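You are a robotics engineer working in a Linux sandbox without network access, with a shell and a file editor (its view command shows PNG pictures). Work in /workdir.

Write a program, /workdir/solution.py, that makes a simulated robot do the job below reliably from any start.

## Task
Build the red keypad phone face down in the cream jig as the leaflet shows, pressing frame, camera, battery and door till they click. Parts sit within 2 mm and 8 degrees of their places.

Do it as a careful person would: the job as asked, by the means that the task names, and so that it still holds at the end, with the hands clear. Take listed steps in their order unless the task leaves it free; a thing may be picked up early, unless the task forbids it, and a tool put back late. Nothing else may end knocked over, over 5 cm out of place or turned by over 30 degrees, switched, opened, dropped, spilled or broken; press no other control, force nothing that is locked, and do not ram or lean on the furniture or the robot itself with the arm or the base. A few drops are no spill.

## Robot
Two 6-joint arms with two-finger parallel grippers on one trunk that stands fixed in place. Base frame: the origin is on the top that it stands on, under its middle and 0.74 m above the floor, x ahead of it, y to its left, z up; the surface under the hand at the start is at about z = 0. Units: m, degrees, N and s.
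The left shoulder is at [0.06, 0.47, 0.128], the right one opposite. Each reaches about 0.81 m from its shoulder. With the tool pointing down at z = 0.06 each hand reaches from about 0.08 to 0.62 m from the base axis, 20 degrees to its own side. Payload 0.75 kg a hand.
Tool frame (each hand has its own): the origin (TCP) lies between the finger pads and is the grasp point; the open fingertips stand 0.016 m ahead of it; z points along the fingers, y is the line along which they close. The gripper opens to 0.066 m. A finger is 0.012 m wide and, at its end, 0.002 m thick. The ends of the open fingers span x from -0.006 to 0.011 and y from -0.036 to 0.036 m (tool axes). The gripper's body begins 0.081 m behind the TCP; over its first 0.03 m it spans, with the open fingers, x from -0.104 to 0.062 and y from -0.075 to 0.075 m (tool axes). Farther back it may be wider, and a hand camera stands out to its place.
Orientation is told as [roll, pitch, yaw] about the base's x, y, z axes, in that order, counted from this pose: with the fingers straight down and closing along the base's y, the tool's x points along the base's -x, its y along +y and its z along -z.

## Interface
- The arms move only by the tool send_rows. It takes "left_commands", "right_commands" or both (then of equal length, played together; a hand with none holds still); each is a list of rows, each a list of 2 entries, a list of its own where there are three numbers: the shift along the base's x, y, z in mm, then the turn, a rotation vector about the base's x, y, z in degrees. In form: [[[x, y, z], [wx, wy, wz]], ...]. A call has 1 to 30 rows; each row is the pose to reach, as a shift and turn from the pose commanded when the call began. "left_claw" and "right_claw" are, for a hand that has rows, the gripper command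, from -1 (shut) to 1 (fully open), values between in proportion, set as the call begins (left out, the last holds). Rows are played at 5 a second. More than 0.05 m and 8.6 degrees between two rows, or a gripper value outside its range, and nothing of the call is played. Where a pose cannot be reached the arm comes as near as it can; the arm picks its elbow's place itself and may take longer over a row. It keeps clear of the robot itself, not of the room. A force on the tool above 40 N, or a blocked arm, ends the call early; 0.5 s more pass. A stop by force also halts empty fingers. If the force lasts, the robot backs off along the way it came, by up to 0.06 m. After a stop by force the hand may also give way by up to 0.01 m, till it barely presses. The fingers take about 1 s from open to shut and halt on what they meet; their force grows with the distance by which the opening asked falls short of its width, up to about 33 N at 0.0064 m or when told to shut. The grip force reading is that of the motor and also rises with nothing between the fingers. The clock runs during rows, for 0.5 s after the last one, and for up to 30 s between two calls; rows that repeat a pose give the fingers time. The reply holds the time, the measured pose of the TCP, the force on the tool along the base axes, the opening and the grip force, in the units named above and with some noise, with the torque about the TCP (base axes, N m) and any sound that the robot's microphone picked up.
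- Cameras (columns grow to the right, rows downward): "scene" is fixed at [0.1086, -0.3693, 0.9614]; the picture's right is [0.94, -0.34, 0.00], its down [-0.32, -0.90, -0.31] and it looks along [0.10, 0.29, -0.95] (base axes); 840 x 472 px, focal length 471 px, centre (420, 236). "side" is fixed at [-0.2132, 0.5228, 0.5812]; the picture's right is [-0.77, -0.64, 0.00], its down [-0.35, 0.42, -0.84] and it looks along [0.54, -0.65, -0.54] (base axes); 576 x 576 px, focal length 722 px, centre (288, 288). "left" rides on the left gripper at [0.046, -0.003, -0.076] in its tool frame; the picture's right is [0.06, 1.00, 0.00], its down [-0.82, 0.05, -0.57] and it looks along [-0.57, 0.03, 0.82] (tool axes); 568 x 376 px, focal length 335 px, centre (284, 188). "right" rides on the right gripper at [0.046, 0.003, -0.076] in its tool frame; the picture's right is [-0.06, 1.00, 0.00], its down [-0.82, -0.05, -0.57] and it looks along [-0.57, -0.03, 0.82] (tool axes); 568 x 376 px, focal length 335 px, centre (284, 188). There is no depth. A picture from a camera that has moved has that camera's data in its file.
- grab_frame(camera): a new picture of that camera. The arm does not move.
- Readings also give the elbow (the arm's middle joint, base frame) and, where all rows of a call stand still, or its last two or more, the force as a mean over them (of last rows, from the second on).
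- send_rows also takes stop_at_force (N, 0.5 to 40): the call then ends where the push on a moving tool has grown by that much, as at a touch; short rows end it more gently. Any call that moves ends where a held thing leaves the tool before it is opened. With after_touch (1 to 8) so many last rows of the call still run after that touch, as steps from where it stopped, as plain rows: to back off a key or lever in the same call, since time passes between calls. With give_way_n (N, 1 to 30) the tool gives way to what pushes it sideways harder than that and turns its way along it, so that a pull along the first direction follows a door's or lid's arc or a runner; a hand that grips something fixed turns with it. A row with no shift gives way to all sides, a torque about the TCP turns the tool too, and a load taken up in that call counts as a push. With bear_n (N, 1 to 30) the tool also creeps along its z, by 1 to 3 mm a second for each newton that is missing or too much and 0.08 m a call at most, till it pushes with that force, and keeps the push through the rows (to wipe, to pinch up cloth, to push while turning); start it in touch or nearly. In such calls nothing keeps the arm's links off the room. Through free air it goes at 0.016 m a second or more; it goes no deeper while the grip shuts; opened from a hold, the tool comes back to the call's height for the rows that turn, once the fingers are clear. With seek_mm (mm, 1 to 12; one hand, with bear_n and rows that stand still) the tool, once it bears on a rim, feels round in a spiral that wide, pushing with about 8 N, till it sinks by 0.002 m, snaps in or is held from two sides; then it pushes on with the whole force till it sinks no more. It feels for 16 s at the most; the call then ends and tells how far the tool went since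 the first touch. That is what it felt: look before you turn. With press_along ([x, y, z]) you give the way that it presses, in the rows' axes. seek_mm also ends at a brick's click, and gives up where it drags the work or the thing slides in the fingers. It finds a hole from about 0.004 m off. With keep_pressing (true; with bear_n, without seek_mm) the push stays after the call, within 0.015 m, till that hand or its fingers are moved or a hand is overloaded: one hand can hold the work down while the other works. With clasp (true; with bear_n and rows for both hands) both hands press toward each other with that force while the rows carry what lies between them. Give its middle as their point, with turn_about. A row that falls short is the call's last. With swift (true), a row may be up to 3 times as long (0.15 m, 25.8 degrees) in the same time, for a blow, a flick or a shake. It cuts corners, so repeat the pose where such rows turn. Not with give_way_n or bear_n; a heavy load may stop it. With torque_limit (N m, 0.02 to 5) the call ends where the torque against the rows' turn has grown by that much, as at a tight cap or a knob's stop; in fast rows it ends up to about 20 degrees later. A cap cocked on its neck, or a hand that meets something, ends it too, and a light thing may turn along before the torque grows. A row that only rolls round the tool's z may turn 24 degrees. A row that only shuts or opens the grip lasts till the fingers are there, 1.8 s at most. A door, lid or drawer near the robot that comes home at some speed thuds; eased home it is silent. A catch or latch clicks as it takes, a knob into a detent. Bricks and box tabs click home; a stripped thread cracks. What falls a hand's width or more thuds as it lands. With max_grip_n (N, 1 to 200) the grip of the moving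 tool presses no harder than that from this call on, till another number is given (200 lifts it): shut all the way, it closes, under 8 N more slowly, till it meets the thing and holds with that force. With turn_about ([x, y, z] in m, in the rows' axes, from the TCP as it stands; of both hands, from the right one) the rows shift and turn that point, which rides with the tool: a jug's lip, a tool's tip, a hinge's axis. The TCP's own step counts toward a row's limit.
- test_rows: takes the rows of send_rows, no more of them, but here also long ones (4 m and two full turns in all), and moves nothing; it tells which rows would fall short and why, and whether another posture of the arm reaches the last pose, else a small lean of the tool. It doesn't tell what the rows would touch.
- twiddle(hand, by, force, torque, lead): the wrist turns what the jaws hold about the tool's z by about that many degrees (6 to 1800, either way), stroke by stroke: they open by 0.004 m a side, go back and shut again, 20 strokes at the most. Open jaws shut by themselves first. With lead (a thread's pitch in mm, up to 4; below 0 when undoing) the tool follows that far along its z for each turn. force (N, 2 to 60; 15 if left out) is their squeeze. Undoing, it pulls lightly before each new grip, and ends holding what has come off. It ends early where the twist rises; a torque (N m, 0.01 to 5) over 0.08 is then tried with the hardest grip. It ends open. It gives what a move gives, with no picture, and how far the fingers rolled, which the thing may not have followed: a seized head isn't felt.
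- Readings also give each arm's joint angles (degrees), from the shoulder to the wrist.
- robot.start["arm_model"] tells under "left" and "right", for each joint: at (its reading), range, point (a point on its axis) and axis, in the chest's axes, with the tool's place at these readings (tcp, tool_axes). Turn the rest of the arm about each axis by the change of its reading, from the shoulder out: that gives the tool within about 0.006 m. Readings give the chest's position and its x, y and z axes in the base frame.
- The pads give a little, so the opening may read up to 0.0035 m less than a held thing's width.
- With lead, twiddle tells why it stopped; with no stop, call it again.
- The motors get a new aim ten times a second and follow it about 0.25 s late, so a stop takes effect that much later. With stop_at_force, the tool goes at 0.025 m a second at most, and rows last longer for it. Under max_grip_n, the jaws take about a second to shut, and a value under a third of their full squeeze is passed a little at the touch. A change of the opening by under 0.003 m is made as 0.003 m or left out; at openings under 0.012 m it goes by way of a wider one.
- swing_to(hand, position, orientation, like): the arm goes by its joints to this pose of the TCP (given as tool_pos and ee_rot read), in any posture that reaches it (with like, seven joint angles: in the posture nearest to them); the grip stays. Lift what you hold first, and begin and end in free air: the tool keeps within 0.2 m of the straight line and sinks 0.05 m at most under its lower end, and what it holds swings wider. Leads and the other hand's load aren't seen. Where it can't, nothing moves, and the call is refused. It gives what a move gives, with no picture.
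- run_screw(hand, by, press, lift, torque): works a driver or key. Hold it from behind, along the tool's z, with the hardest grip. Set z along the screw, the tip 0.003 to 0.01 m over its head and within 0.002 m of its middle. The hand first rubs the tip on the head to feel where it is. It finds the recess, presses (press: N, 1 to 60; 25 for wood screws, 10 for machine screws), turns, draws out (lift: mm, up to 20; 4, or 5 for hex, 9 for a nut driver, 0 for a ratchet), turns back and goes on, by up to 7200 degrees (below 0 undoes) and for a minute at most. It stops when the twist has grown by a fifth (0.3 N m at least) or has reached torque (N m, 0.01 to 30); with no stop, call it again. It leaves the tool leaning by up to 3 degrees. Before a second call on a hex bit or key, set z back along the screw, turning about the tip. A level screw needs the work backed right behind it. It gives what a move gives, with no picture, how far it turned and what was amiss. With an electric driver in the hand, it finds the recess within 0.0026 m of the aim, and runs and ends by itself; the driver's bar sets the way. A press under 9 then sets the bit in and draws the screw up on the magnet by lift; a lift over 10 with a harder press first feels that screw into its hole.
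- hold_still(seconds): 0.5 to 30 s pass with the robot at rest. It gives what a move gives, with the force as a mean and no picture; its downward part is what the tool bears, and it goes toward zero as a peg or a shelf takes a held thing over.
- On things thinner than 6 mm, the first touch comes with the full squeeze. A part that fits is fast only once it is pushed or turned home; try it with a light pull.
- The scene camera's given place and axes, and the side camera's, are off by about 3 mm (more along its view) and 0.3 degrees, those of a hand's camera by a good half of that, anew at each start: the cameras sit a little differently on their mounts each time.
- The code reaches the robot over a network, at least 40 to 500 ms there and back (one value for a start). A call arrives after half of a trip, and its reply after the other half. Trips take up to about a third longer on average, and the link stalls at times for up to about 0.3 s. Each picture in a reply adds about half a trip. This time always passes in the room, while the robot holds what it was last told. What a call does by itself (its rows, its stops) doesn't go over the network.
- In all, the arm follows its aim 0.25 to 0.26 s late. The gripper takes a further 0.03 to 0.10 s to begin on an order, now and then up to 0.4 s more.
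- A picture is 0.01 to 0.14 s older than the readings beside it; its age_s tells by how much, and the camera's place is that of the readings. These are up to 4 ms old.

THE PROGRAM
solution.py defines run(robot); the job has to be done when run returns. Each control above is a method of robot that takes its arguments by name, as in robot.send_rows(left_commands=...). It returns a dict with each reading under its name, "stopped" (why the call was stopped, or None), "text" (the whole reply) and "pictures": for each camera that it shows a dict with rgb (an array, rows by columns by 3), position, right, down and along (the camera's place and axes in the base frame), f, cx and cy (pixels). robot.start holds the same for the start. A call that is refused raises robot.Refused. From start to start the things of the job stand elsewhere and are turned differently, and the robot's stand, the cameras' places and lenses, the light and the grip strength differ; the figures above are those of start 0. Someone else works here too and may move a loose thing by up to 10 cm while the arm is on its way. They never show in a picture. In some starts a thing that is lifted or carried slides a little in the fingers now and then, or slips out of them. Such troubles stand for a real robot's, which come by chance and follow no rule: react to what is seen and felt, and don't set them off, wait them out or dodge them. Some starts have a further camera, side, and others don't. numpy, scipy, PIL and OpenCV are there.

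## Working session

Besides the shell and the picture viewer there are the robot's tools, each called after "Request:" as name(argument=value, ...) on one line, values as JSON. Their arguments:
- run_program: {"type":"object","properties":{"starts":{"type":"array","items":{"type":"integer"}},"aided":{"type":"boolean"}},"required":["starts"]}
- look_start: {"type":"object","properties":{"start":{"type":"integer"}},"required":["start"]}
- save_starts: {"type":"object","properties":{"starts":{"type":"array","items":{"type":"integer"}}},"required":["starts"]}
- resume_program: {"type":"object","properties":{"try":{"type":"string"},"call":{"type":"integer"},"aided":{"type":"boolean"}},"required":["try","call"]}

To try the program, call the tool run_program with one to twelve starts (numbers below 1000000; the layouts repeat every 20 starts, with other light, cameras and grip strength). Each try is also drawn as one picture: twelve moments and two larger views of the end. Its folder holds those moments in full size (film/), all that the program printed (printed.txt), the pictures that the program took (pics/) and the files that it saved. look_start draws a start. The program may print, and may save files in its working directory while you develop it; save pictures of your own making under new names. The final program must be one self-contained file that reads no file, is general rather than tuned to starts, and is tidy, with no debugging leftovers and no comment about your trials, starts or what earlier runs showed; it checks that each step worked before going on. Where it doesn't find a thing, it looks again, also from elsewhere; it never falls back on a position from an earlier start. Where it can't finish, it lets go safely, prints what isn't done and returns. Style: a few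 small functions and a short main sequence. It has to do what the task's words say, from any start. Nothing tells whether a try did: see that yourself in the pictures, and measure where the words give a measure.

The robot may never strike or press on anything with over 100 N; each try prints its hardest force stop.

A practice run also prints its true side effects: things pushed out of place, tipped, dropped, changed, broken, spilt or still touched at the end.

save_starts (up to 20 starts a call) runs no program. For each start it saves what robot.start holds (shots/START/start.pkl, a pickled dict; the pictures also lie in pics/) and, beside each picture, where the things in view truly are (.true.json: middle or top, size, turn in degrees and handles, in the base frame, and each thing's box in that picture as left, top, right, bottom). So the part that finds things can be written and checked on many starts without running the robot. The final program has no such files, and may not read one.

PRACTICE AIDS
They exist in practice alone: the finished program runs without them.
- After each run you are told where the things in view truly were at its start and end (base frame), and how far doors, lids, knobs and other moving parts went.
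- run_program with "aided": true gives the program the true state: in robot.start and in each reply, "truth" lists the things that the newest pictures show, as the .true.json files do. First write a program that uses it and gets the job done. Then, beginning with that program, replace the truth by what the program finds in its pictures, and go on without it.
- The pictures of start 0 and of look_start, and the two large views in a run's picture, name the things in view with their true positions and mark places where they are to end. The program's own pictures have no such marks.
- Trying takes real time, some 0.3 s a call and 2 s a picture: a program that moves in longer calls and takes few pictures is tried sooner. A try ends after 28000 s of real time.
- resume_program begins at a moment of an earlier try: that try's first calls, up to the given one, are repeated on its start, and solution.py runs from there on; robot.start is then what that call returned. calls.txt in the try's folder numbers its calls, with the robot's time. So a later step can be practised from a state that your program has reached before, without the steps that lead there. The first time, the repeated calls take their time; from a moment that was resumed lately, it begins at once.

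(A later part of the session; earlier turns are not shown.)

```bash
cd /workdir; ls; ls dev src; wc -l src/*.py; cat src/a_geo.py src/b_vision.py
```

```text
dev
pics
runs
shots
solution.py
src
src_old1
src_old2
src_old3
start0
dev:
D.pkl
Ts.pkl
a.png
b.png
base0.py
base1.py
cal.pkl
calcam.py
ed.py
f1.py
f2.py
gba.pkl
gba.py
hooks.py
hous.pkl
k1.py
kin.py
lg.sh
lib.py
m1.py
m2.py
m3.py
m4.py
m5.py
m6.py
mk.py
mont.py
n1.py
n2.py
n3.py
n4.py
n5.py
n6.py
n7.py
o1.py
o2.py
o3.py
o4.py
o5.py
o6.py
o7.py
o8.py
o9.py
off.py
p1.py
p2.py
q1.py
q10.py
q11.py
q12.py
q13.py
q14.py
q15.py
q16.py
q17.py
q2.py
q3.py
q4.py
q5.py
q6.py
q7.py
q8.py
q9.py
r1.py
r10.py
r11.py
r12.py
r2.py
r3.py
r4.py
r5.py
r6.py
r7.py
r8.py
r9.py
s1.py
sheet.py
sheet0.png
sheet1.png
sheet2.png
sheet3.png
stats.py
t1.py
t2.py
t3.py
top.py
tops.png
vis.py
x1.py
x2.py
x3.py
x4.py
x5.py
x6.py
x7.py
x8.py
x9.py

src:
a_geo.py
b_vision.py
c_parts.py
d_arm.py
e_task.py
  111 src/a_geo.py
  154 src/b_vision.py
   96 src/c_parts.py
  281 src/d_arm.py
  431 src/e_task.py
 1073 total
"""Builds the keypad phone in its jig.  Lengths are in mm, poses are 4 x 4 matrices."""
import contextlib
import copy
import functools
import itertools

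import cv2
import numpy as np
from scipy.spatial.transform import Rotation

RAD = np.pi / 180


class Trouble(Exception):
    """A step that could not be done."""


class Setback(Exception):
    """Something went amiss that another attempt may mend."""


# ---------------------------------------------------------------- poses

def pose(place=(0, 0, 0), turn=np.eye(3)):
    T = np.eye(4)
    T[:3, :3], T[:3, 3] = turn, place
    return T


def flat(x=0, y=0, z=0, yaw=0):
    c, s = np.cos(yaw * RAD), np.sin(yaw * RAD)
    return pose((x, y, z), [[c, -s, 0], [s, c, 0], [0, 0, 1]])


def nudge(v):
    """Pose from a shift and a rotation vector in degrees."""
    return pose(v[:3], cv2.Rodrigues(np.array(v[3:6], float) * RAD)[0])


def gap(A, B):
    """Shift and rotation vector in degrees that lead from pose B to pose A."""
    turn = Rotation.from_matrix(A[:3, :3] @ B[:3, :3].T).as_rotvec(degrees=True)
    return np.r_[A[:3, 3] - B[:3, 3], turn]


def inv(T):
    return pose(-T[:3, 3] @ T[:3, :3], T[:3, :3].T)


def carry(T, points):
    return np.asarray(points, float) @ T[:3, :3].T + T[:3, 3]


def heading(T):
    return np.arctan2(T[1, 0], T[0, 0]) / RAD


def raised(T, by):
    return flat(z=by) @ T


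def wrap(angle, period=360):
    return (angle + period / 2) % period - period / 2


def norm(v):
    return np.linalg.norm(v, axis=-1)


# ---------------------------------------------------------------- edges of things
# An edge sample is a row: point, height of the point when its side faces the camera,
# direction along the edge (counter-clockwise), and the colour change from inside to outside.

LIGHTER, DARKER = (1, 1, 1), (-1, -1, -1)
FROM_RED, TO_RED, FROM_GOLD, FROM_BLUE = (-1, 1, .3), (1, -.5, -.5), (-.6, -1, .6), (1, .3, -.6)


def samples(points, directions, change, foot=None):
    change = np.tile(np.array(change) / norm(change), (len(points), 1))
    low = points[:, 2] if foot is None else np.full(len(points), foot)
    return np.c_[points, low, directions / norm(directions)[:, None], change]


def line(a, b, change, foot=None, count=None):
    a, b = np.array(a, float), np.array(b, float)
    count = count or max(2, round(norm(b - a) / 1.6))
    steps = (np.arange(count)[:, None] + .5) / count
    return samples(a + (b - a) * steps, np.tile(b - a, (count, 1)), change, foot)


def disc(x, y, z, radius, change, foot=None, count=16):
    a = (np.arange(count) + .5) * 2 * np.pi / count
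    c, s = np.cos(a), np.sin(a)
    return samples(np.c_[x + radius * c, y + radius * s, z + 0 * a], np.c_[-s, c, 0 * a], change, foot)


def panel(x, y, z, length, width, change, corner=.6, foot=None):
    a, b, c = length / 2, width / 2, corner
    sides = [((c - a, -b), (a - c, -b)), ((a, c - b), (a, b - c)), ((a - c, b), (c - a, b)), ((-a, b - c), (-a, c - b))]
    rows = [line((x + p[0], y + p[1], z), (x + q[0], y + q[1], z), change, foot) for p, q in sides]
    if corner > 3:
        ring = disc(x, y, z, corner, change, foot)
        ring[:, :2] += np.sign(ring[:, :2] - (x, y)) * (a - c, b - c)
        rows.append(ring)
    return np.vstack(rows)



def moved(edges, T):
    points = carry(T, edges[:, :3])
    return np.c_[points, edges[:, 3] + points[:, 2] - edges[:, 2], edges[:, 4:7] @ T[:3, :3].T, edges[:, 7:]]


# ---------------------------------------------------------------- seeing

def camera_pose(picture):
    axes = np.transpose([picture["right"], picture["down"], picture["along"]])
    return pose(1000 * np.array(picture["position"]), Rotation.from_matrix(axes).as_matrix())


class View:
    """A picture, the pose of its camera, and the pixels in which nothing is in the way."""

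    def __init__(self, picture):
        self.image = cv2.GaussianBlur(np.asarray(picture["rgb"], "f4") / 255, (0, 0), .5)
        self.focal, self.centre = picture["f"], np.array([picture["cx"], picture["cy"]]) - .5
        self.pose = camera_pose(picture)
        self.clear = np.zeros(self.image.shape[:2], "f4")
        self.clear[3:-3, 3:-3] = 1

    def pixels(self, seen):
        """Pixels of points that are given in the camera's axes."""
        return seen[..., :2] / np.maximum(seen[..., 2:], 1) * self.focal + self.centre

    def without(self, *bodies):
        """This view, blind to what lies behind convex bodies given by their corners."""
        view = copy.copy(self)
        view.clear = self.clear.copy()
        for corners in bodies:
            outline = cv2.convexHull(np.int32(np.round(self.pixels(carry(inv(self.pose), corners)))))
            cv2.fillConvexPoly(view.clear, outline, 0)
            cv2.polylines(view.clear, [outline], True, 0, 5)
        return view


def lookup(image, pixels, how=cv2.INTER_CUBIC):
    return cv2.remap(image, np.float32(pixels), None, how)


def facing(edges, eye):
    """The edge points as they show from a place: a side that faces it shows its foot."""
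    near = (eye[0] - edges[:, 0]) * edges[:, 5] > (eye[1] - edges[:, 1]) * edges[:, 4]
    return np.c_[edges[:, :2], np.where(near, edges[:, 3], edges[:, 2])]


def trace(view, edges, T, reach):
    """Looks across each edge of a thing at T, in the camera's axes, for its colour change.

    Gives the offsets in pixels, their slopes with the thing's pose, and which are shown and found."""
    points = facing(edges, inv(T)[:3, 3])
    seen = carry(T, points)
    at = view.pixels(seen)
    along = view.pixels(carry(T, points + .1 * edges[:, 4:7])) - at
    along /= norm(along)[:, None] + 1e-9
    across = along[:, ::-1] * (-1, 1)
    steps = np.arange(-reach - 1, reach + 1.01, .25)
    strip = at[:, None] + across[:, None] * steps[:, None]
    colours = sum(lookup(view.image, strip + k * along[:, None]) for k in (-.8, 0, .8)) / 3
    level = np.einsum("nsc,nc->ns", colours, edges[:, 7:])
    rise = level[:, 4:] - level[:, :-4]
    a, b, c, steps = rise[:, :-2], rise[:, 1:-1], rise[:, 2:], steps[3:-3]
    merit = b * (b >= a) * (b > c) * np.exp(-(steps / reach) ** 2)
    best = np.arange(len(edges)), merit.argmax(1)
    offset = steps[best[1]] + np.clip((a - c)[best] / (2 * (a - 2 * b + c)[best] - 1e-9), -.5, .5) / 4
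    shown = (lookup(view.clear, at[None], cv2.INTER_LINEAR)[0] > .99) & (seen[:, 2] > 20)
    slope = np.c_[across * view.focal, -np.sum(across * (at - view.centre), 1)] / seen[:, 2:] @ T[:3, :3]
    faint = np.clip(.05 * colours.mean((1, 2)), .006, .015)
    return offset, np.c_[slope, np.cross(points, slope) * RAD], shown, shown & (merit[best] > faint)


def local_gap(A, B):
    return gap(inv(B) @ A, np.eye(4))


class Sighting:
    """The pose of a thing in one view, fitted to its edges from a guess with a known spread."""

    def __init__(self, view, edges, guess, spread, reaches=(4, 3, 2, 1.5, 1.5)):
        start = T = inv(view.pose) @ guess
        prior = np.diag(1. / np.square(spread))
        for reach in reaches:
            offset, slope, shown, found = trace(view, edges, T, reach)
            step = np.zeros(6)
            for _ in range(5):
                weight = found / (1 + ((offset - slope @ step) / max(.5, .3 * reach)) ** 2) ** 2 * 4
                firm, pull = slope.T * weight @ slope, slope.T * weight @ offset
                step = np.linalg.solve(firm + prior, pull - prior @ local_gap(T, start))
            T = T @ nudge(step)
        self.seen, self.pose = T, view.pose @ T
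        self.shown = shown.mean()
        self.score = np.sum(found & (abs(offset - slope @ step) < .7)) / max(shown.sum(), 16)
        ray = inv(T)[:3, 3] / np.ptp(edges[:, :2], axis=0).max()
        doubt = np.diag([.13, .13, .13, .08, .08, .04]) ** 2
        doubt[:3, :3] += np.outer(ray, ray) * .2 ** 2
        soften = np.linalg.inv(np.eye(6) + firm @ doubt)
        self.firm, self.pull = soften @ firm, soften @ (pull - firm @ step)


def adjust(sightings, predict, spread):
    """The unknowns, each about 0 within its spread, with which predict() best gives the sightings."""
    def misses(x):
        return np.array([local_gap(T, s.seen) for T, s in zip(predict(x), sightings)])

    x, prior = np.zeros(len(spread)), np.diag(1. / np.square(spread))
    for _ in range(4):
        miss = misses(x)
        slopes = np.stack([(misses(x + d) - miss) / .01 for d in .01 * np.eye(len(x))], -1)
        firm = prior + sum(J.T @ s.firm @ J for J, s in zip(slopes, sightings))
        pull = sum(J.T @ (s.pull - s.firm @ m) for J, m, s in zip(slopes, miss, sightings))
        x = x + np.linalg.solve(firm, pull - prior @ x)
    return x


def likeness(colours, colour):
    """1 where colours may be that colour in some light, else less."""
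    off = np.log((np.maximum(colours, 0) + .04) / (np.array(colour) + .04))
    bright = off.mean(-1, keepdims=True)
    return np.where((abs(bright[..., 0]) < .9) & (norm(off - bright) < .42), 1, .65)


def search(view, edges, near, radius, sweep=360, colour=None):
    """Slides and turns a thing's edges over the plane of the pose near; gives the best score and pose."""
    size, level = norm(edges[:, :2]).max(), np.median(edges[:, 2])
    eye = (inv(near) @ view.pose)[:3, 3]
    cell = max(norm(eye) / view.focal, size / 45, radius / 250)
    count, rim = int(radius / cell), int(1.3 * size / cell) + 4
    axis = cell * np.arange(-count - rim, count + rim + 1)
    ground = np.stack([*np.meshgrid(axis, axis), np.full((len(axis),) * 2, level)], -1)
    at = view.pixels(carry(inv(view.pose) @ near, ground))
    blur = .5 * cell * view.focal / norm(eye)
    plan, clear = lookup(cv2.GaussianBlur(view.image, (0, 0), blur), at), lookup(view.clear, at, cv2.INTER_LINEAR)

    @functools.cache
    def response(change, way):
        shade = plan @ np.float32(change)
        gx, gy = cv2.Sobel(shade, -1, 1, 0, scale=1 / 8), cv2.Sobel(shade, -1, 0, 1, scale=1 / 8)
        steep = np.hypot(gx, gy) + 1e-6
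        agree = (gx * float(np.cos(way * np.pi / 8)) + gy * float(np.sin(way * np.pi / 8))) / steep
        return cv2.GaussianBlur(agree * agree * agree * steep / (steep + .015) * clear, (0, 0), .6)

    edges, side, best = edges[::len(edges) // 250 + 1], 2 * count + 1, (-1, near)
    weight = 1 if colour is None else likeness(cv2.blur(plan, (3, 3)), colour)[rim:-rim, rim:-rim]
    turns = int(sweep * RAD * size / cell / 1.5) + 1
    for yaw in sweep * ((np.arange(turns) + .5) / turns - .5):
        points = carry(flat(yaw=yaw), facing(edges, carry(flat(yaw=-yaw), eye)))
        points += (eye - points) * (level - points[:, 2:]) / (eye[2] - points[:, 2:])
        ways = np.round((np.arctan2(-edges[:, 4], edges[:, 5]) + yaw * RAD) * 8 / np.pi) % 16
        total = np.zeros((side, side), "f4")
        cells = np.int32(np.clip(np.round(points[:, :2] / cell), -rim, rim)) + rim
        for (u, v), way, change in zip(cells, ways, edges[:, 7:]):
            total += response(tuple(change), way)[v:v + side, u:u + side]
        _, top, _, (u, v) = cv2.minMaxLoc(total * weight)
        if top / len(edges) > best[0]:
            best = top / len(edges), near @ flat(cell * (u - count), cell * (v - count), 0, yaw)
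    return best
```

```bash
cd /workdir; cat src/c_parts.py src/d_arm.py
```

```text
# ---------------------------------------------------------------- the kit
# A thing's origin is the middle of its underside (the jig's: of its top); x points to the phone's top end.

class Thing:
    def __init__(self, name, size, colour, edges, period=360):
        """The colour is that of its middle; the period is the turn after which it looks the same."""
        self.name, self.size, self.colour, self.period = name, np.array(size, float), colour, period
        self.edges, self.long = np.vstack(edges), size[0] > 20
        self.marks = self.edges if self.long else np.vstack(edges[1:])    # edges that show against any ground
        self.base, self.fitted, self.offset = None, False, np.eye(4)      # the offset is its pose on its seat
        self.pose = self.first = None    # where it was last seen, and where first
        self.post = None                 # its place on the small parts' rest

    @property
    def built(self):
        """Its pose on the jig."""
        return self.base.built @ self.seat @ self.offset if self.base else np.eye(4)

    def corners(self, T):
        return carry(T, np.array(list(itertools.product((-.5, .5), (-.5, .5), (0, 1)))) * self.size)

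    def goes(self, base, seat, rim, tips, top, grip=9, click=0):
        """Its seat on another thing, and the height over it at which all is clear of the seat's rim; how
        high on it the fingertips hold it, and how hard; how high its middle is, where they press it; and
        how far it stands proud till it is clicked in."""
        self.base, self.seat, self.rim, self.click = base, flat(*seat), rim, click
        self.tips, self.top, self.grip = tips, top, grip
        return self


def board_outline(z=1):
    corners = [(-44, -21.4), (47.5, -21.4), (47.5, -16), (53, -16), (53, 16), (47.5, 16), (47.5, 21.4),
               (-44, 21.4), (-44, 16), (-53, 16), (-53, -16), (-44, -16)]
    return [line((*a, z), (*b, z), (1, -1, 0), 0) for a, b in zip(corners, corners[1:] + corners[:1])]


def kit():
    """The jig, and the parts in the leaflet's order."""
    three, gold_edge = (-1, 0, 1), (-1, -.8, -.2)
    pale, gold, yellow = (.58, .6, .58), (.55, .45, .24), (.66, .58, .16)
    jig = Thing("jig", (146, 70, 4), None, [
        panel(0, 0, 0, 146, 70, (-1, -.6, -.3), 5.2),
        *(disc(67.5 * i, 29 * j, 1, 2.85, (1, 0, -1), count=12) for i in (-1, 1) for j in (-1, 1))], 180)
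    housing = Thing("front housing", (112, 48, 5), (.36, .16, .15), [
        panel(0, 0, 4.2, 111.8, 47.9, FROM_RED, 5.5, 1.5), panel(21.9, 0, 2.2, 37.9, 30.9, TO_RED),
        *(panel(7.7 * i - 37.6, 11.35 * j + .15, 2.2, 6.25, 10, TO_RED, 1.5) for i in range(5) for j in three)])
    display = Thing("display", (41, 34, 2.7), pale, [
        panel(0, 0, 2.8, 41, 34, DARKER, 1.5, .3), line((-19, -9, 2.8), (-9, -9, 2.8), (0, .5, 1)),
        line((-7.85, -8, 2.8), (-7.85, 8, 2.8), (0, .5, 1)), line((-9, 9, 2.8), (-19, 9, 2.8), (0, .5, 1))])
    keymat = Thing("keymat", (40, 36.2, 2.7), pale, [
        panel(0, 0, 2.5, 40.2, 36.3, DARKER, 2), disc(14.65, 0, 2.95, 5, (1, 1, .5)),
        *(disc(7.7 * i - 15.65, 11.35 * j, 3.05, 1.3, LIGHTER, count=6) for i in range(4) for j in three)])
    microphone = Thing("microphone", (8, 8, 3), gold, [
        panel(0, 0, 2.85, 8, 8, FROM_BLUE, 1.2, .55), disc(0, 0, 3.2, 2.2, (-1, -.2, 1))], 90)
    earpiece = Thing("earpiece", (7, 12, 3), gold, [
        panel(0, 0, 2.7, 7, 12, (1, .7, .3), 1.2, .45), panel(0, 0, 3.2, 4.7, 8.35, gold_edge, .3)], 180)
    board = Thing("circuit board", (106, 42.8, 2.4), (.16, .27, .2), [
        *board_outline(), panel(22.2, 0, 2.4, 28.15, 38.25, DARKER), panel(-19, 0, 1.9, 14, 16, (0, 1, 0), foot=1),
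        panel(-49.5, 0, 2.6, 6.05, 8.1, DARKER)])
    frame = Thing("middle frame", (112, 48, 7), (.22, .21, .2), [
        panel(0, 0, 6.05, 111.8, 47.7, LIGHTER, 5.5, .3), panel(0, 0, 7.5, 29.7, 19.7, DARKER, 2),
        *(panel(3 * i - 5, 2.53 * j, 6.25, 3.3, 1.5, gold_edge, .3) for i in (-1, 1) for j in three),
        *(disc(26.4, 9.45 + 3.5 * j, 9.3, 1, gold_edge, count=4) for j in three)])
    camera = Thing("camera", (9, 9, 5), (.12, .17, .32), [
        panel(0, 0, 3.9, 9, 9, (1, .3, -1.2), .8, .5), disc(0, 0, 6, 1.76, (1, .7, -1.7), count=24)], 90)
    motor = Thing("vibration motor", (10, 10, 3), yellow, [
        disc(0, 0, 2.85, 4.93, (-.5, -.8, -1), count=20), disc(0, 0, 3.2, 3.32, (-.2, 0, 1))], 0)
    speaker = Thing("loudspeaker", (17.8, 17.8, 4.5), pale, [
        disc(0, 0, 3.5, 8.95, (1, .7, .3), .75, 28), disc(0, 0, 4.6, 6, DARKER, count=24)], 0)
    sim = Thing("SIM card", (25, 15, .8), yellow, [
        panel(0, 0, .8, 25, 15, FROM_GOLD, 2.9, 0), panel(-8.56, 0, .8, 5, 13, FROM_BLUE)])
    battery = Thing("battery", (53, 34, 4.6), pale, [
        panel(-2.35, 0, 4.5, 48.45, 34, DARKER), line((26.5, -16, 4.5), (26.5, 3, 4.5), (1, .6, 0), 0),
        *(panel(25, 9.5 + 3.5 * j, 5, 3.25, 2.35, gold_edge, .4) for j in three)])
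    door = Thing("battery door", (112, 48, 7.5), (.43, .18, .16), [
        panel(0, 0, 5.8, 112, 48, FROM_RED, 5.5, 0), disc(42, 0, 6.85, 5.2, (0, -1, -1)),
        disc(42, 0, 6.85, 3.65, LIGHTER), *(panel(3.03 * i - 45.7, -9, 7.45, 1.4, 12, TO_RED, .3) for i in range(5))])
    for part, post in ((earpiece, (-50, -82)), (microphone, (0, -82)), (camera, (50, -82)), (speaker, (-50, -8)),
                       (motor, (5, -8)), (sim, (55, -8)), (battery, (0, 70))):
        part.post = flat(*post)
    return jig, [
        housing.goes(jig, (0, 0, 0), rim=4, tips=.3, top=4.2, grip=14),
        display.goes(housing, (22, 0, 1.85), rim=2.9, tips=-.9, top=3.3),
        keymat.goes(housing, (-22, 0, 1.75), rim=3, tips=-.6, top=3.5, grip=6),
        microphone.goes(housing, (-49, 0, 1.7), rim=3, tips=-.9, top=3.5),
        earpiece.goes(housing, (49, 0, 1.7), rim=3, tips=-.9, top=3.5),
        board.goes(housing, (0, 0, 5.9), rim=2, tips=-1.1, top=1),
        frame.goes(housing, (0, 0, 4), rim=4.8, tips=1.8, top=6, grip=16, click=1),
        camera.goes(frame, (42, 0, 6), rim=3, tips=-.9, top=6, click=2),
        motor.goes(frame, (-41, 12, 6), rim=3, tips=-.7, top=3),
        speaker.goes(frame, (-41, -9, 6), rim=3, tips=-.5, top=4.6),
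        sim.goes(frame, (0, 0, 5.9), rim=2.2, tips=-1.1, top=.6, grip=5),
        battery.goes(frame, (0, 0, 7.4), rim=2.6, tips=-.6, top=4.6, grip=14, click=1.2),
        door.goes(frame, (0, 0, 6), rim=4.3, tips=1.5, top=7.5, grip=14, click=2)]


# ---------------------------------------------------------------- an arm
# The hand's origin lies between the ends of the fingers.  With the fingers straight down its z is up,
# they close along its y, and its camera rides on the -x side.

HAND = pose((3.4, 0, 16), np.diag([-1., 1, -1]))
JOINTS = [0, 1, 3, 4, 5, 6]
OPEN, CRUISE, TOE = 66, 42, 4.85
SPRINGS = np.array([43, 265, 227, 10.4, 37, 10.4]) * RAD    # N m a degree
# How far the command lies from a joint that turns down (row 0) or up (row 1), for its load.
PLAY = np.array([[-.36, -1.65, -1.15, -.1, -.15, -.25], [.38, -.3, -.05, .1, .15, .25]])
BLADE = np.array([(-TOE, -.1, 0), (TOE, -.1, 0), (30, 6.9, 69), (-TOE, 2, 0), (-14.5, 22.9, 48)])
KNUCKLE = np.array([(-16, 9, 46), (-16, 60, 46), (33, 6, 66), (33, 60, 66)])
BULK = np.array([(x, y, z) for x, w, z in ((0, 38, 0), (-62, 75, 97), (107, 75, 97)) for y in (-w, w)])


def finger(points, opening, side):
    return (points + (0, opening / 2, 0)) * (1, side, 1)


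def finger_edges(opening):
    rows = []
    for side in (1, -1):
        toe, heel, root, corner, ridge = finger(BLADE, opening, side)
        for a, b, count in ((toe, heel, 10), (heel, .7 * root + .3 * heel, 20), (.6 * ridge + .4 * corner, corner, 14)):
            rows.append(line(*(a, b)[::side], LIGHTER, count=count)[1:-1])
    return np.vstack(rows)


def lowest(T):
    """The height of the fingertips' lower corner, for a hand at T."""
    return T[2, 3] - TOE * abs(T[2, 0])


class Arm:
    """Joint angles are as the motors read them.  error holds what the six joints, the camera's mount
    (shift and turn) and the lean of the arm's foot are off by."""

    def __init__(self, robot, side):
        self.robot, self.side, self.sign = robot, side, 1 if side == "left" else -1
        model, chest = robot.start["arm_model"][side], np.array(robot.start["chest position"])
        self.q = self.home = np.array(model["at"])[JOINTS]
        self.limits = np.array(model["range"])[JOINTS].T
        self.points = 1000 * (np.array(model["point"])[JOINTS] + chest)
        self.axes = np.array(model["axis"])[JOINTS]
        self.axes /= norm(self.axes)[:, None]
        turn = Rotation.from_matrix(np.transpose(model["tool_axes"])).as_matrix()
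        self.end = pose(1000 * (model["tcp"] + chest), turn) @ HAND
        self.mount = inv(self.end) @ camera_pose(robot.start["pictures"][side])
        self.error, self.play, self.pitches, self.clicks = np.zeros(14), PLAY.copy(), [], 0
        self.read(robot.start)
        self.command = self.q + self.play.mean(0) * self.load(self.q)

    def chain(self, q):
        """The hand's pose at these joint angles, and its shift and turn for a degree of each."""
        T, points, axes = np.eye(4), [], []
        for point, axis, angle in zip(self.points, self.axes, q - self.home):
            points.append(carry(T, point))
            axes.append(T[:3, :3] @ axis)
            turn = cv2.Rodrigues(axis * angle * RAD)[0]
            T = T @ pose(point - turn @ point, turn)
        T = T @ self.end
        return T, np.c_[np.cross(axes, T[:3, 3] - points) * RAD, axes].T

    def invert(self, T, q):
        for _ in range(30):
            now, J = self.chain(q)
            miss = gap(T, now)
            if abs(miss).max() < .002:
                break
            step = np.linalg.solve(J.T @ J + .003 * np.eye(6), J.T @ miss)
            q = np.clip(q + step * min(1, 20 / abs(step).max()), *self.limits)
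        return q

    def foot(self, error):
        return nudge((*self.points[0], *error[12:], 0)) @ pose(-self.points[0])

    def hand_at(self, q, error=None):
        error = self.error if error is None else error
        return self.foot(error) @ self.chain(q + error[:6])[0]

    def camera_at(self, q, error):
        return self.hand_at(q, error) @ self.mount @ nudge(error[6:12])

    @property
    def hand(self):
        return self.hand_at(self.q)

    def bearing(self, place):
        return np.arctan2(*(place[:2] - self.points[0, :2])[::-1]) / RAD

    def joints(self, T):
        """The joint angles for a pose of the hand, or None where it is out of easy reach."""
        bearing, T = self.bearing(T[:3, 3]), inv(self.foot(self.error)) @ T
        q = self.invert(T, np.array([-self.sign * bearing, 10, 90, 0, 80, self.sign * wrap(heading(T) - bearing)]))
        fits = norm(gap(T, self.chain(q)[0])) < .1 and 25 < q[2] < 160 and 15 < q[4] < 121 and abs(q[5]) < 165
        return q - self.error[:6] if fits else None

    def intrusion(self, T):
        """How far a hand at T reaches toward the pole in the robot's middle, its own shoulder and the leaflet."""
        points, wrist = carry(T, np.vstack([BULK, (BULK[2:] + BULK[[3, 5, 2, 4]]) / 2])), carry(T, (0, 0, 70))
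        across = abs(wrap(heading(T) - self.bearing(wrist), 180))
        return (3 * max(0, np.max(70 - norm(points[:, :2])))
                + 3 * max(0, 150 + .38 * across - norm(wrist[:2] - self.points[0, :2]))
                + max(0, np.max(points[:, 0] - 440 - .45 * points[:, 2])) / 2)

    def load(self, q):
        upper = self.points[2] - self.points[1]
        elbow = 306 * np.sin(np.arctan2(norm(upper[:2]), upper[2]) + (q[1] - self.home[1]) * RAD)
        reach = norm(self.hand_at(q)[:2, 3] - self.points[0, :2])
        return np.array([1, max(reach, 200) / 400, np.clip((reach - elbow) / 300, .6, 1.1), 1, 1, 1])

    def read(self, reply):
        self.reply, key = reply, self.side + "_"
        turn = Rotation.from_euler("xyz", reply[key + "ee_rot"], degrees=True).as_matrix() @ HAND[:3, :3]
        T = pose(1000 * np.array(reply[key + "tool_pos"]), turn) @ HAND
        q = np.array(reply[key + "joint angles"])[JOINTS]
        now, J = self.chain(q)
        self.q = q + np.linalg.solve(J.T @ J + np.eye(6), J.T @ gap(T, now))
        self.opening = 1000 * reply[key + "gripper_width"]
        self.clicks += any("heard" in line and ("snap" in line or "click" in line) for line in reply["text"].split("\n"))

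    def send(self, path, opening=None, **options):
        """Plays hand poses, as the motors would read them."""
        if opening is not None:
            options[self.side + "_claw"] = float(np.clip(2 * opening / OPEN - 1, -1, 1))
        for first in range(0, len(path), 30):
            part, start = path[first:first + 30], self.chain(self.command)[0] @ inv(HAND)
            rows = [gap(T @ inv(HAND), start).reshape(2, 3).tolist() for T in part]
            self.read(self.robot.send_rows(**{self.side + "_commands": rows}, **options))
            if self.reply["stopped"]:
                self.command = self.q
                raise Setback(self.reply["stopped"])
            self.command = self.invert(part[-1], self.q)

    def leg(self, start, end, pace):
        """Poses between two sets of joint angles, eased at both ends and never sagging below the line."""
        low, high = self.chain(start)[0][2, 3], self.chain(end)[0][2, 3]
        for count in itertools.count(1):
            shares = np.cumsum(np.minimum(np.minimum(np.arange(count) + 1, count - np.arange(count)), 2.5))
            path = [self.chain(start)[0]]
            for share in shares / shares[-1]:
                T = self.chain(start + share * (end - start))[0]
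                path.append(raised(T, max(0, low + share * (high - low) - T[2, 3])))
            steps = np.array([gap(a, b) for a, b in zip(path, path[1:])])
            if norm(steps[:, :3]).max() < pace and norm(steps[:, 3:]).max() < 8:
                return path[1:]

    def drive(self, *waypoints, pace=40, rest=0, opening=None):
        """Goes through sets of joint angles, leading each joint by what friction and weight hold it back."""
        path, q, command, self.pitches = [], self.q, self.command, []
        for goal in waypoints:
            lead = np.where(goal > q, self.play[1], self.play[0]) * self.load(goal)
            aim = np.where(abs(goal - q) > .012, goal + lead, command)
            path += self.leg(command, aim, pace)
            q, command = goal, aim
        self.send(path + path[-1:] * rest, opening)

    def travel(self, goal, opening=None, pace=40):
        """Up, over and down to a pose of the hand."""
        ends = [self.hand, goal]
        if norm(gap(*ends)[:2]) > 15 or norm(gap(*ends)[3:]) > 10:
            ends = [raised(T, CRUISE - T[2, 3]) for T in ends if T[2, 3] < CRUISE - 3] + [goal]
        else:
            ends = [goal]
        if self.joints(goal) is None:
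            raise Trouble("a place is out of the %s arm's reach" % self.side)
        self.drive(*(q for q in map(self.joints, ends) if q is not None), pace=pace, rest=1, opening=opening)
        if norm(gap(self.hand, goal)[:2]) > 9 or norm(gap(self.hand, goal)[3:]) > 5:
            self.anchor()

    def near(self, goal, length, within, height, sag=0):
        """Whether the ends of a thing of that length in the hand are so near to where they should be."""
        x, y, z, *turn = gap(self.hand, goal)
        x, y = abs(carry(flat(yaw=-heading(goal)), (x, y, 0))[:2])
        beside = max(x, y + length / 2 * RAD * abs(turn[2]))
        return beside < within and -height - sag < z < height and np.abs(turn).max() < 1.2

    def settle(self, goal, length, within, height, sag=0, tries=24):
        """Works the hand near to a pose.

        The motors' aim scatters whenever it changes, most when the hand is told to turn.  So the hand is
        turned first, and then shifted by short pushes, between which friction holds the joints."""
        for attempt in range(tries):
            if self.near(goal, length, within, height, sag):
                return True
            miss = abs(gap(self.hand, goal))
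            if attempt > 2 and miss.max() > 9:
                raise Setback("the arm does not follow")
            skew = length / 2 * RAD * miss[5]
            if not self.pitches or skew > .8 * within or miss[3:].max() > 1 or miss[:3].max() > 5:
                self.turn(goal)
            else:
                self.push(goal[:3, 3], within - skew, height)
        return False

    def turn(self, goal):
        aim = self.invert(inv(self.foot(self.error)) @ goal, self.q + self.error[:6]) - self.error[:6]
        play = self.play * self.load(aim)
        hold = aim + play.mean(0)
        lead = np.where(abs(aim - self.q) > .25, aim + np.where(aim > self.q, play[1], play[0]), hold)
        lead[5] = aim[5] + np.sign(aim - self.q)[5] * .7
        self.send(self.leg(self.command, lead, 8) + [self.chain(hold)[0]] * 4)
        self.pitches = [hold[1] + hold[2] + self.q[4]]

    def push(self, place, within, height):
        """One push toward a place, with the hand's commanded turn, and so its pitch, kept as it is."""
        q, play, pitch = self.q, (self.play * self.load(self.q))[:, :3], np.mean(self.pitches[-4:])
        J, miss = self.chain(q)[1][:3], place - self.hand[:3, 3]
        slack = pitch - q[4] - np.sum((q[:3] + play.mean(0))[1:])
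        waist, wrist = np.linalg.solve(J[:2, [0, 4]], miss[:2])
        if abs(miss[2]) < .8 * height and abs(slack - wrist) < .35:
            step, share = np.array([waist, 0, 0]), np.array([0, .6, .4])
            hold = q[:3] + step + play.mean(0) + share * (slack - wrist)
            pulse = hold - share * .2 * np.sign(wrist) * (abs(wrist) * 3.8 > .6 * within)
        else:
            step = np.linalg.solve(J[:, :3] - np.outer(J[:, 4], (0, 1, 1)), miss - slack * J[:, 4])
            hold = q[:3] + step + play.mean(0)
            pulse = hold - (0, 0, .25 * np.sign(step[1]))
        needed, way = abs(step) > (.09 * within, .03, .1), np.int32(step > 0)
        pulse = np.where(needed, q[:3] + step + play[way, range(3)], pulse)
        turn, kept = self.chain(self.command)[0][:3, :3], self.pitches
        self.send([pose(self.chain(np.r_[a, q[3], pitch - a[1] - a[2], q[5]])[0][:3, 3], turn)
                   for a in (pulse, pulse, hold, hold)])
        short = step - (self.q - q)[:3]
        stuck = short * step > .75 * step ** 2
        self.play[way, range(3)] += needed * np.clip(.35 * short + .04 * np.sign(short) * stuck, -.08, .08)
        self.play = np.clip(self.play, PLAY - .25, PLAY + .25)
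        self.pitches = kept + [hold[1] + hold[2] + self.q[4] + .12 * np.tanh(2.5 * np.sum((pulse - hold)[1:]))]

    def bear(self, q, force, rows=6):
        """Winds up the joints' springs so that the fingertips, at these joint angles, exert that force."""
        wound = self.chain(q + self.error[:6])[1][:3].T @ force / RAD / 1000 / SPRINGS
        play = self.play * self.load(q)
        aim = q + wound + play.mean(0) + np.tanh(wound / .05) * (play[1] - play[0]) / 2
        start = self.command
        self.send([self.chain(start + share * (aim - start))[0] for share in np.arange(1, rows + 1) / rows])

    def drag(self, way, sink):
        """Draws what the fingertips bear on along a way, by a growing pull, till it is there or sinks so far."""
        start, unit, pull, done = self.hand, way / (norm(way) + 1e-9), .25, 0
        for _ in range(12 + int(norm(way) / 2)):
            ahead = unit * np.clip(norm(way) - done, 0, 2.5)
            self.bear(self.invert(flat(*ahead) @ self.chain(self.q)[0], self.q), (*pull * unit, -3), rows=2)
            gone = gap(self.hand, start)
            pull, done = pull + .25 * (gone[:2] @ unit < done + 1), gone[:2] @ unit
            if done > norm(way) + 1 or gone[2] < -sink or pull > 2.8:
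                break

    def lift(self, by=22, opening=None):
        self.drive(self.invert(raised(self.chain(self.q)[0], by), self.q), pace=10, rest=1, opening=opening)

    def fingers(self, opening, **options):
        self.send([self.chain(self.command)[0]], opening, **options)

    def look(self):
        view = View(self.robot.grab_frame(camera=self.side)["pictures"][self.side])
        view.pose = self.camera_at(self.q, self.error)
        hidden = [carry(self.hand, finger(body, self.opening, side)) for body in (BLADE, KNUCKLE) for side in (1, -1)]
        view.bare = view.without()
        return view.without(*hidden)

    def vantage(self, place, distance, yaw=0, pitch=0, roll=0):
        """The hand's pose from which its camera looks at a place; yaw counts from the arm's bearing."""
        turn = Rotation.from_euler("xyz", (roll, pitch, self.bearing(place) + yaw), degrees=True).as_matrix()
        return pose(place, turn) @ pose(-carry(self.mount, (0, 0, distance)))

    def anchor(self):
        """Sets the robot's command, which it alters at a stop or near its own body, to the one kept here."""
        T = self.chain(self.command)[0]
        with contextlib.suppress(self.robot.Refused):
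            self.read(self.robot.swing_to(
                hand=self.side, position=((T @ inv(HAND))[:3, 3] / 1000).tolist(),
                like=list(self.reply[self.side + "_joint angles"]),
                orientation=Rotation.from_matrix(T[:3, :3]).as_euler("xyz", degrees=True).tolist()))

    def park(self):
        """Draws back beside its own shoulder."""
        self.travel(flat(250, 390 * self.sign, 190, -20 * self.sign), OPEN)
        self.anchor()
```

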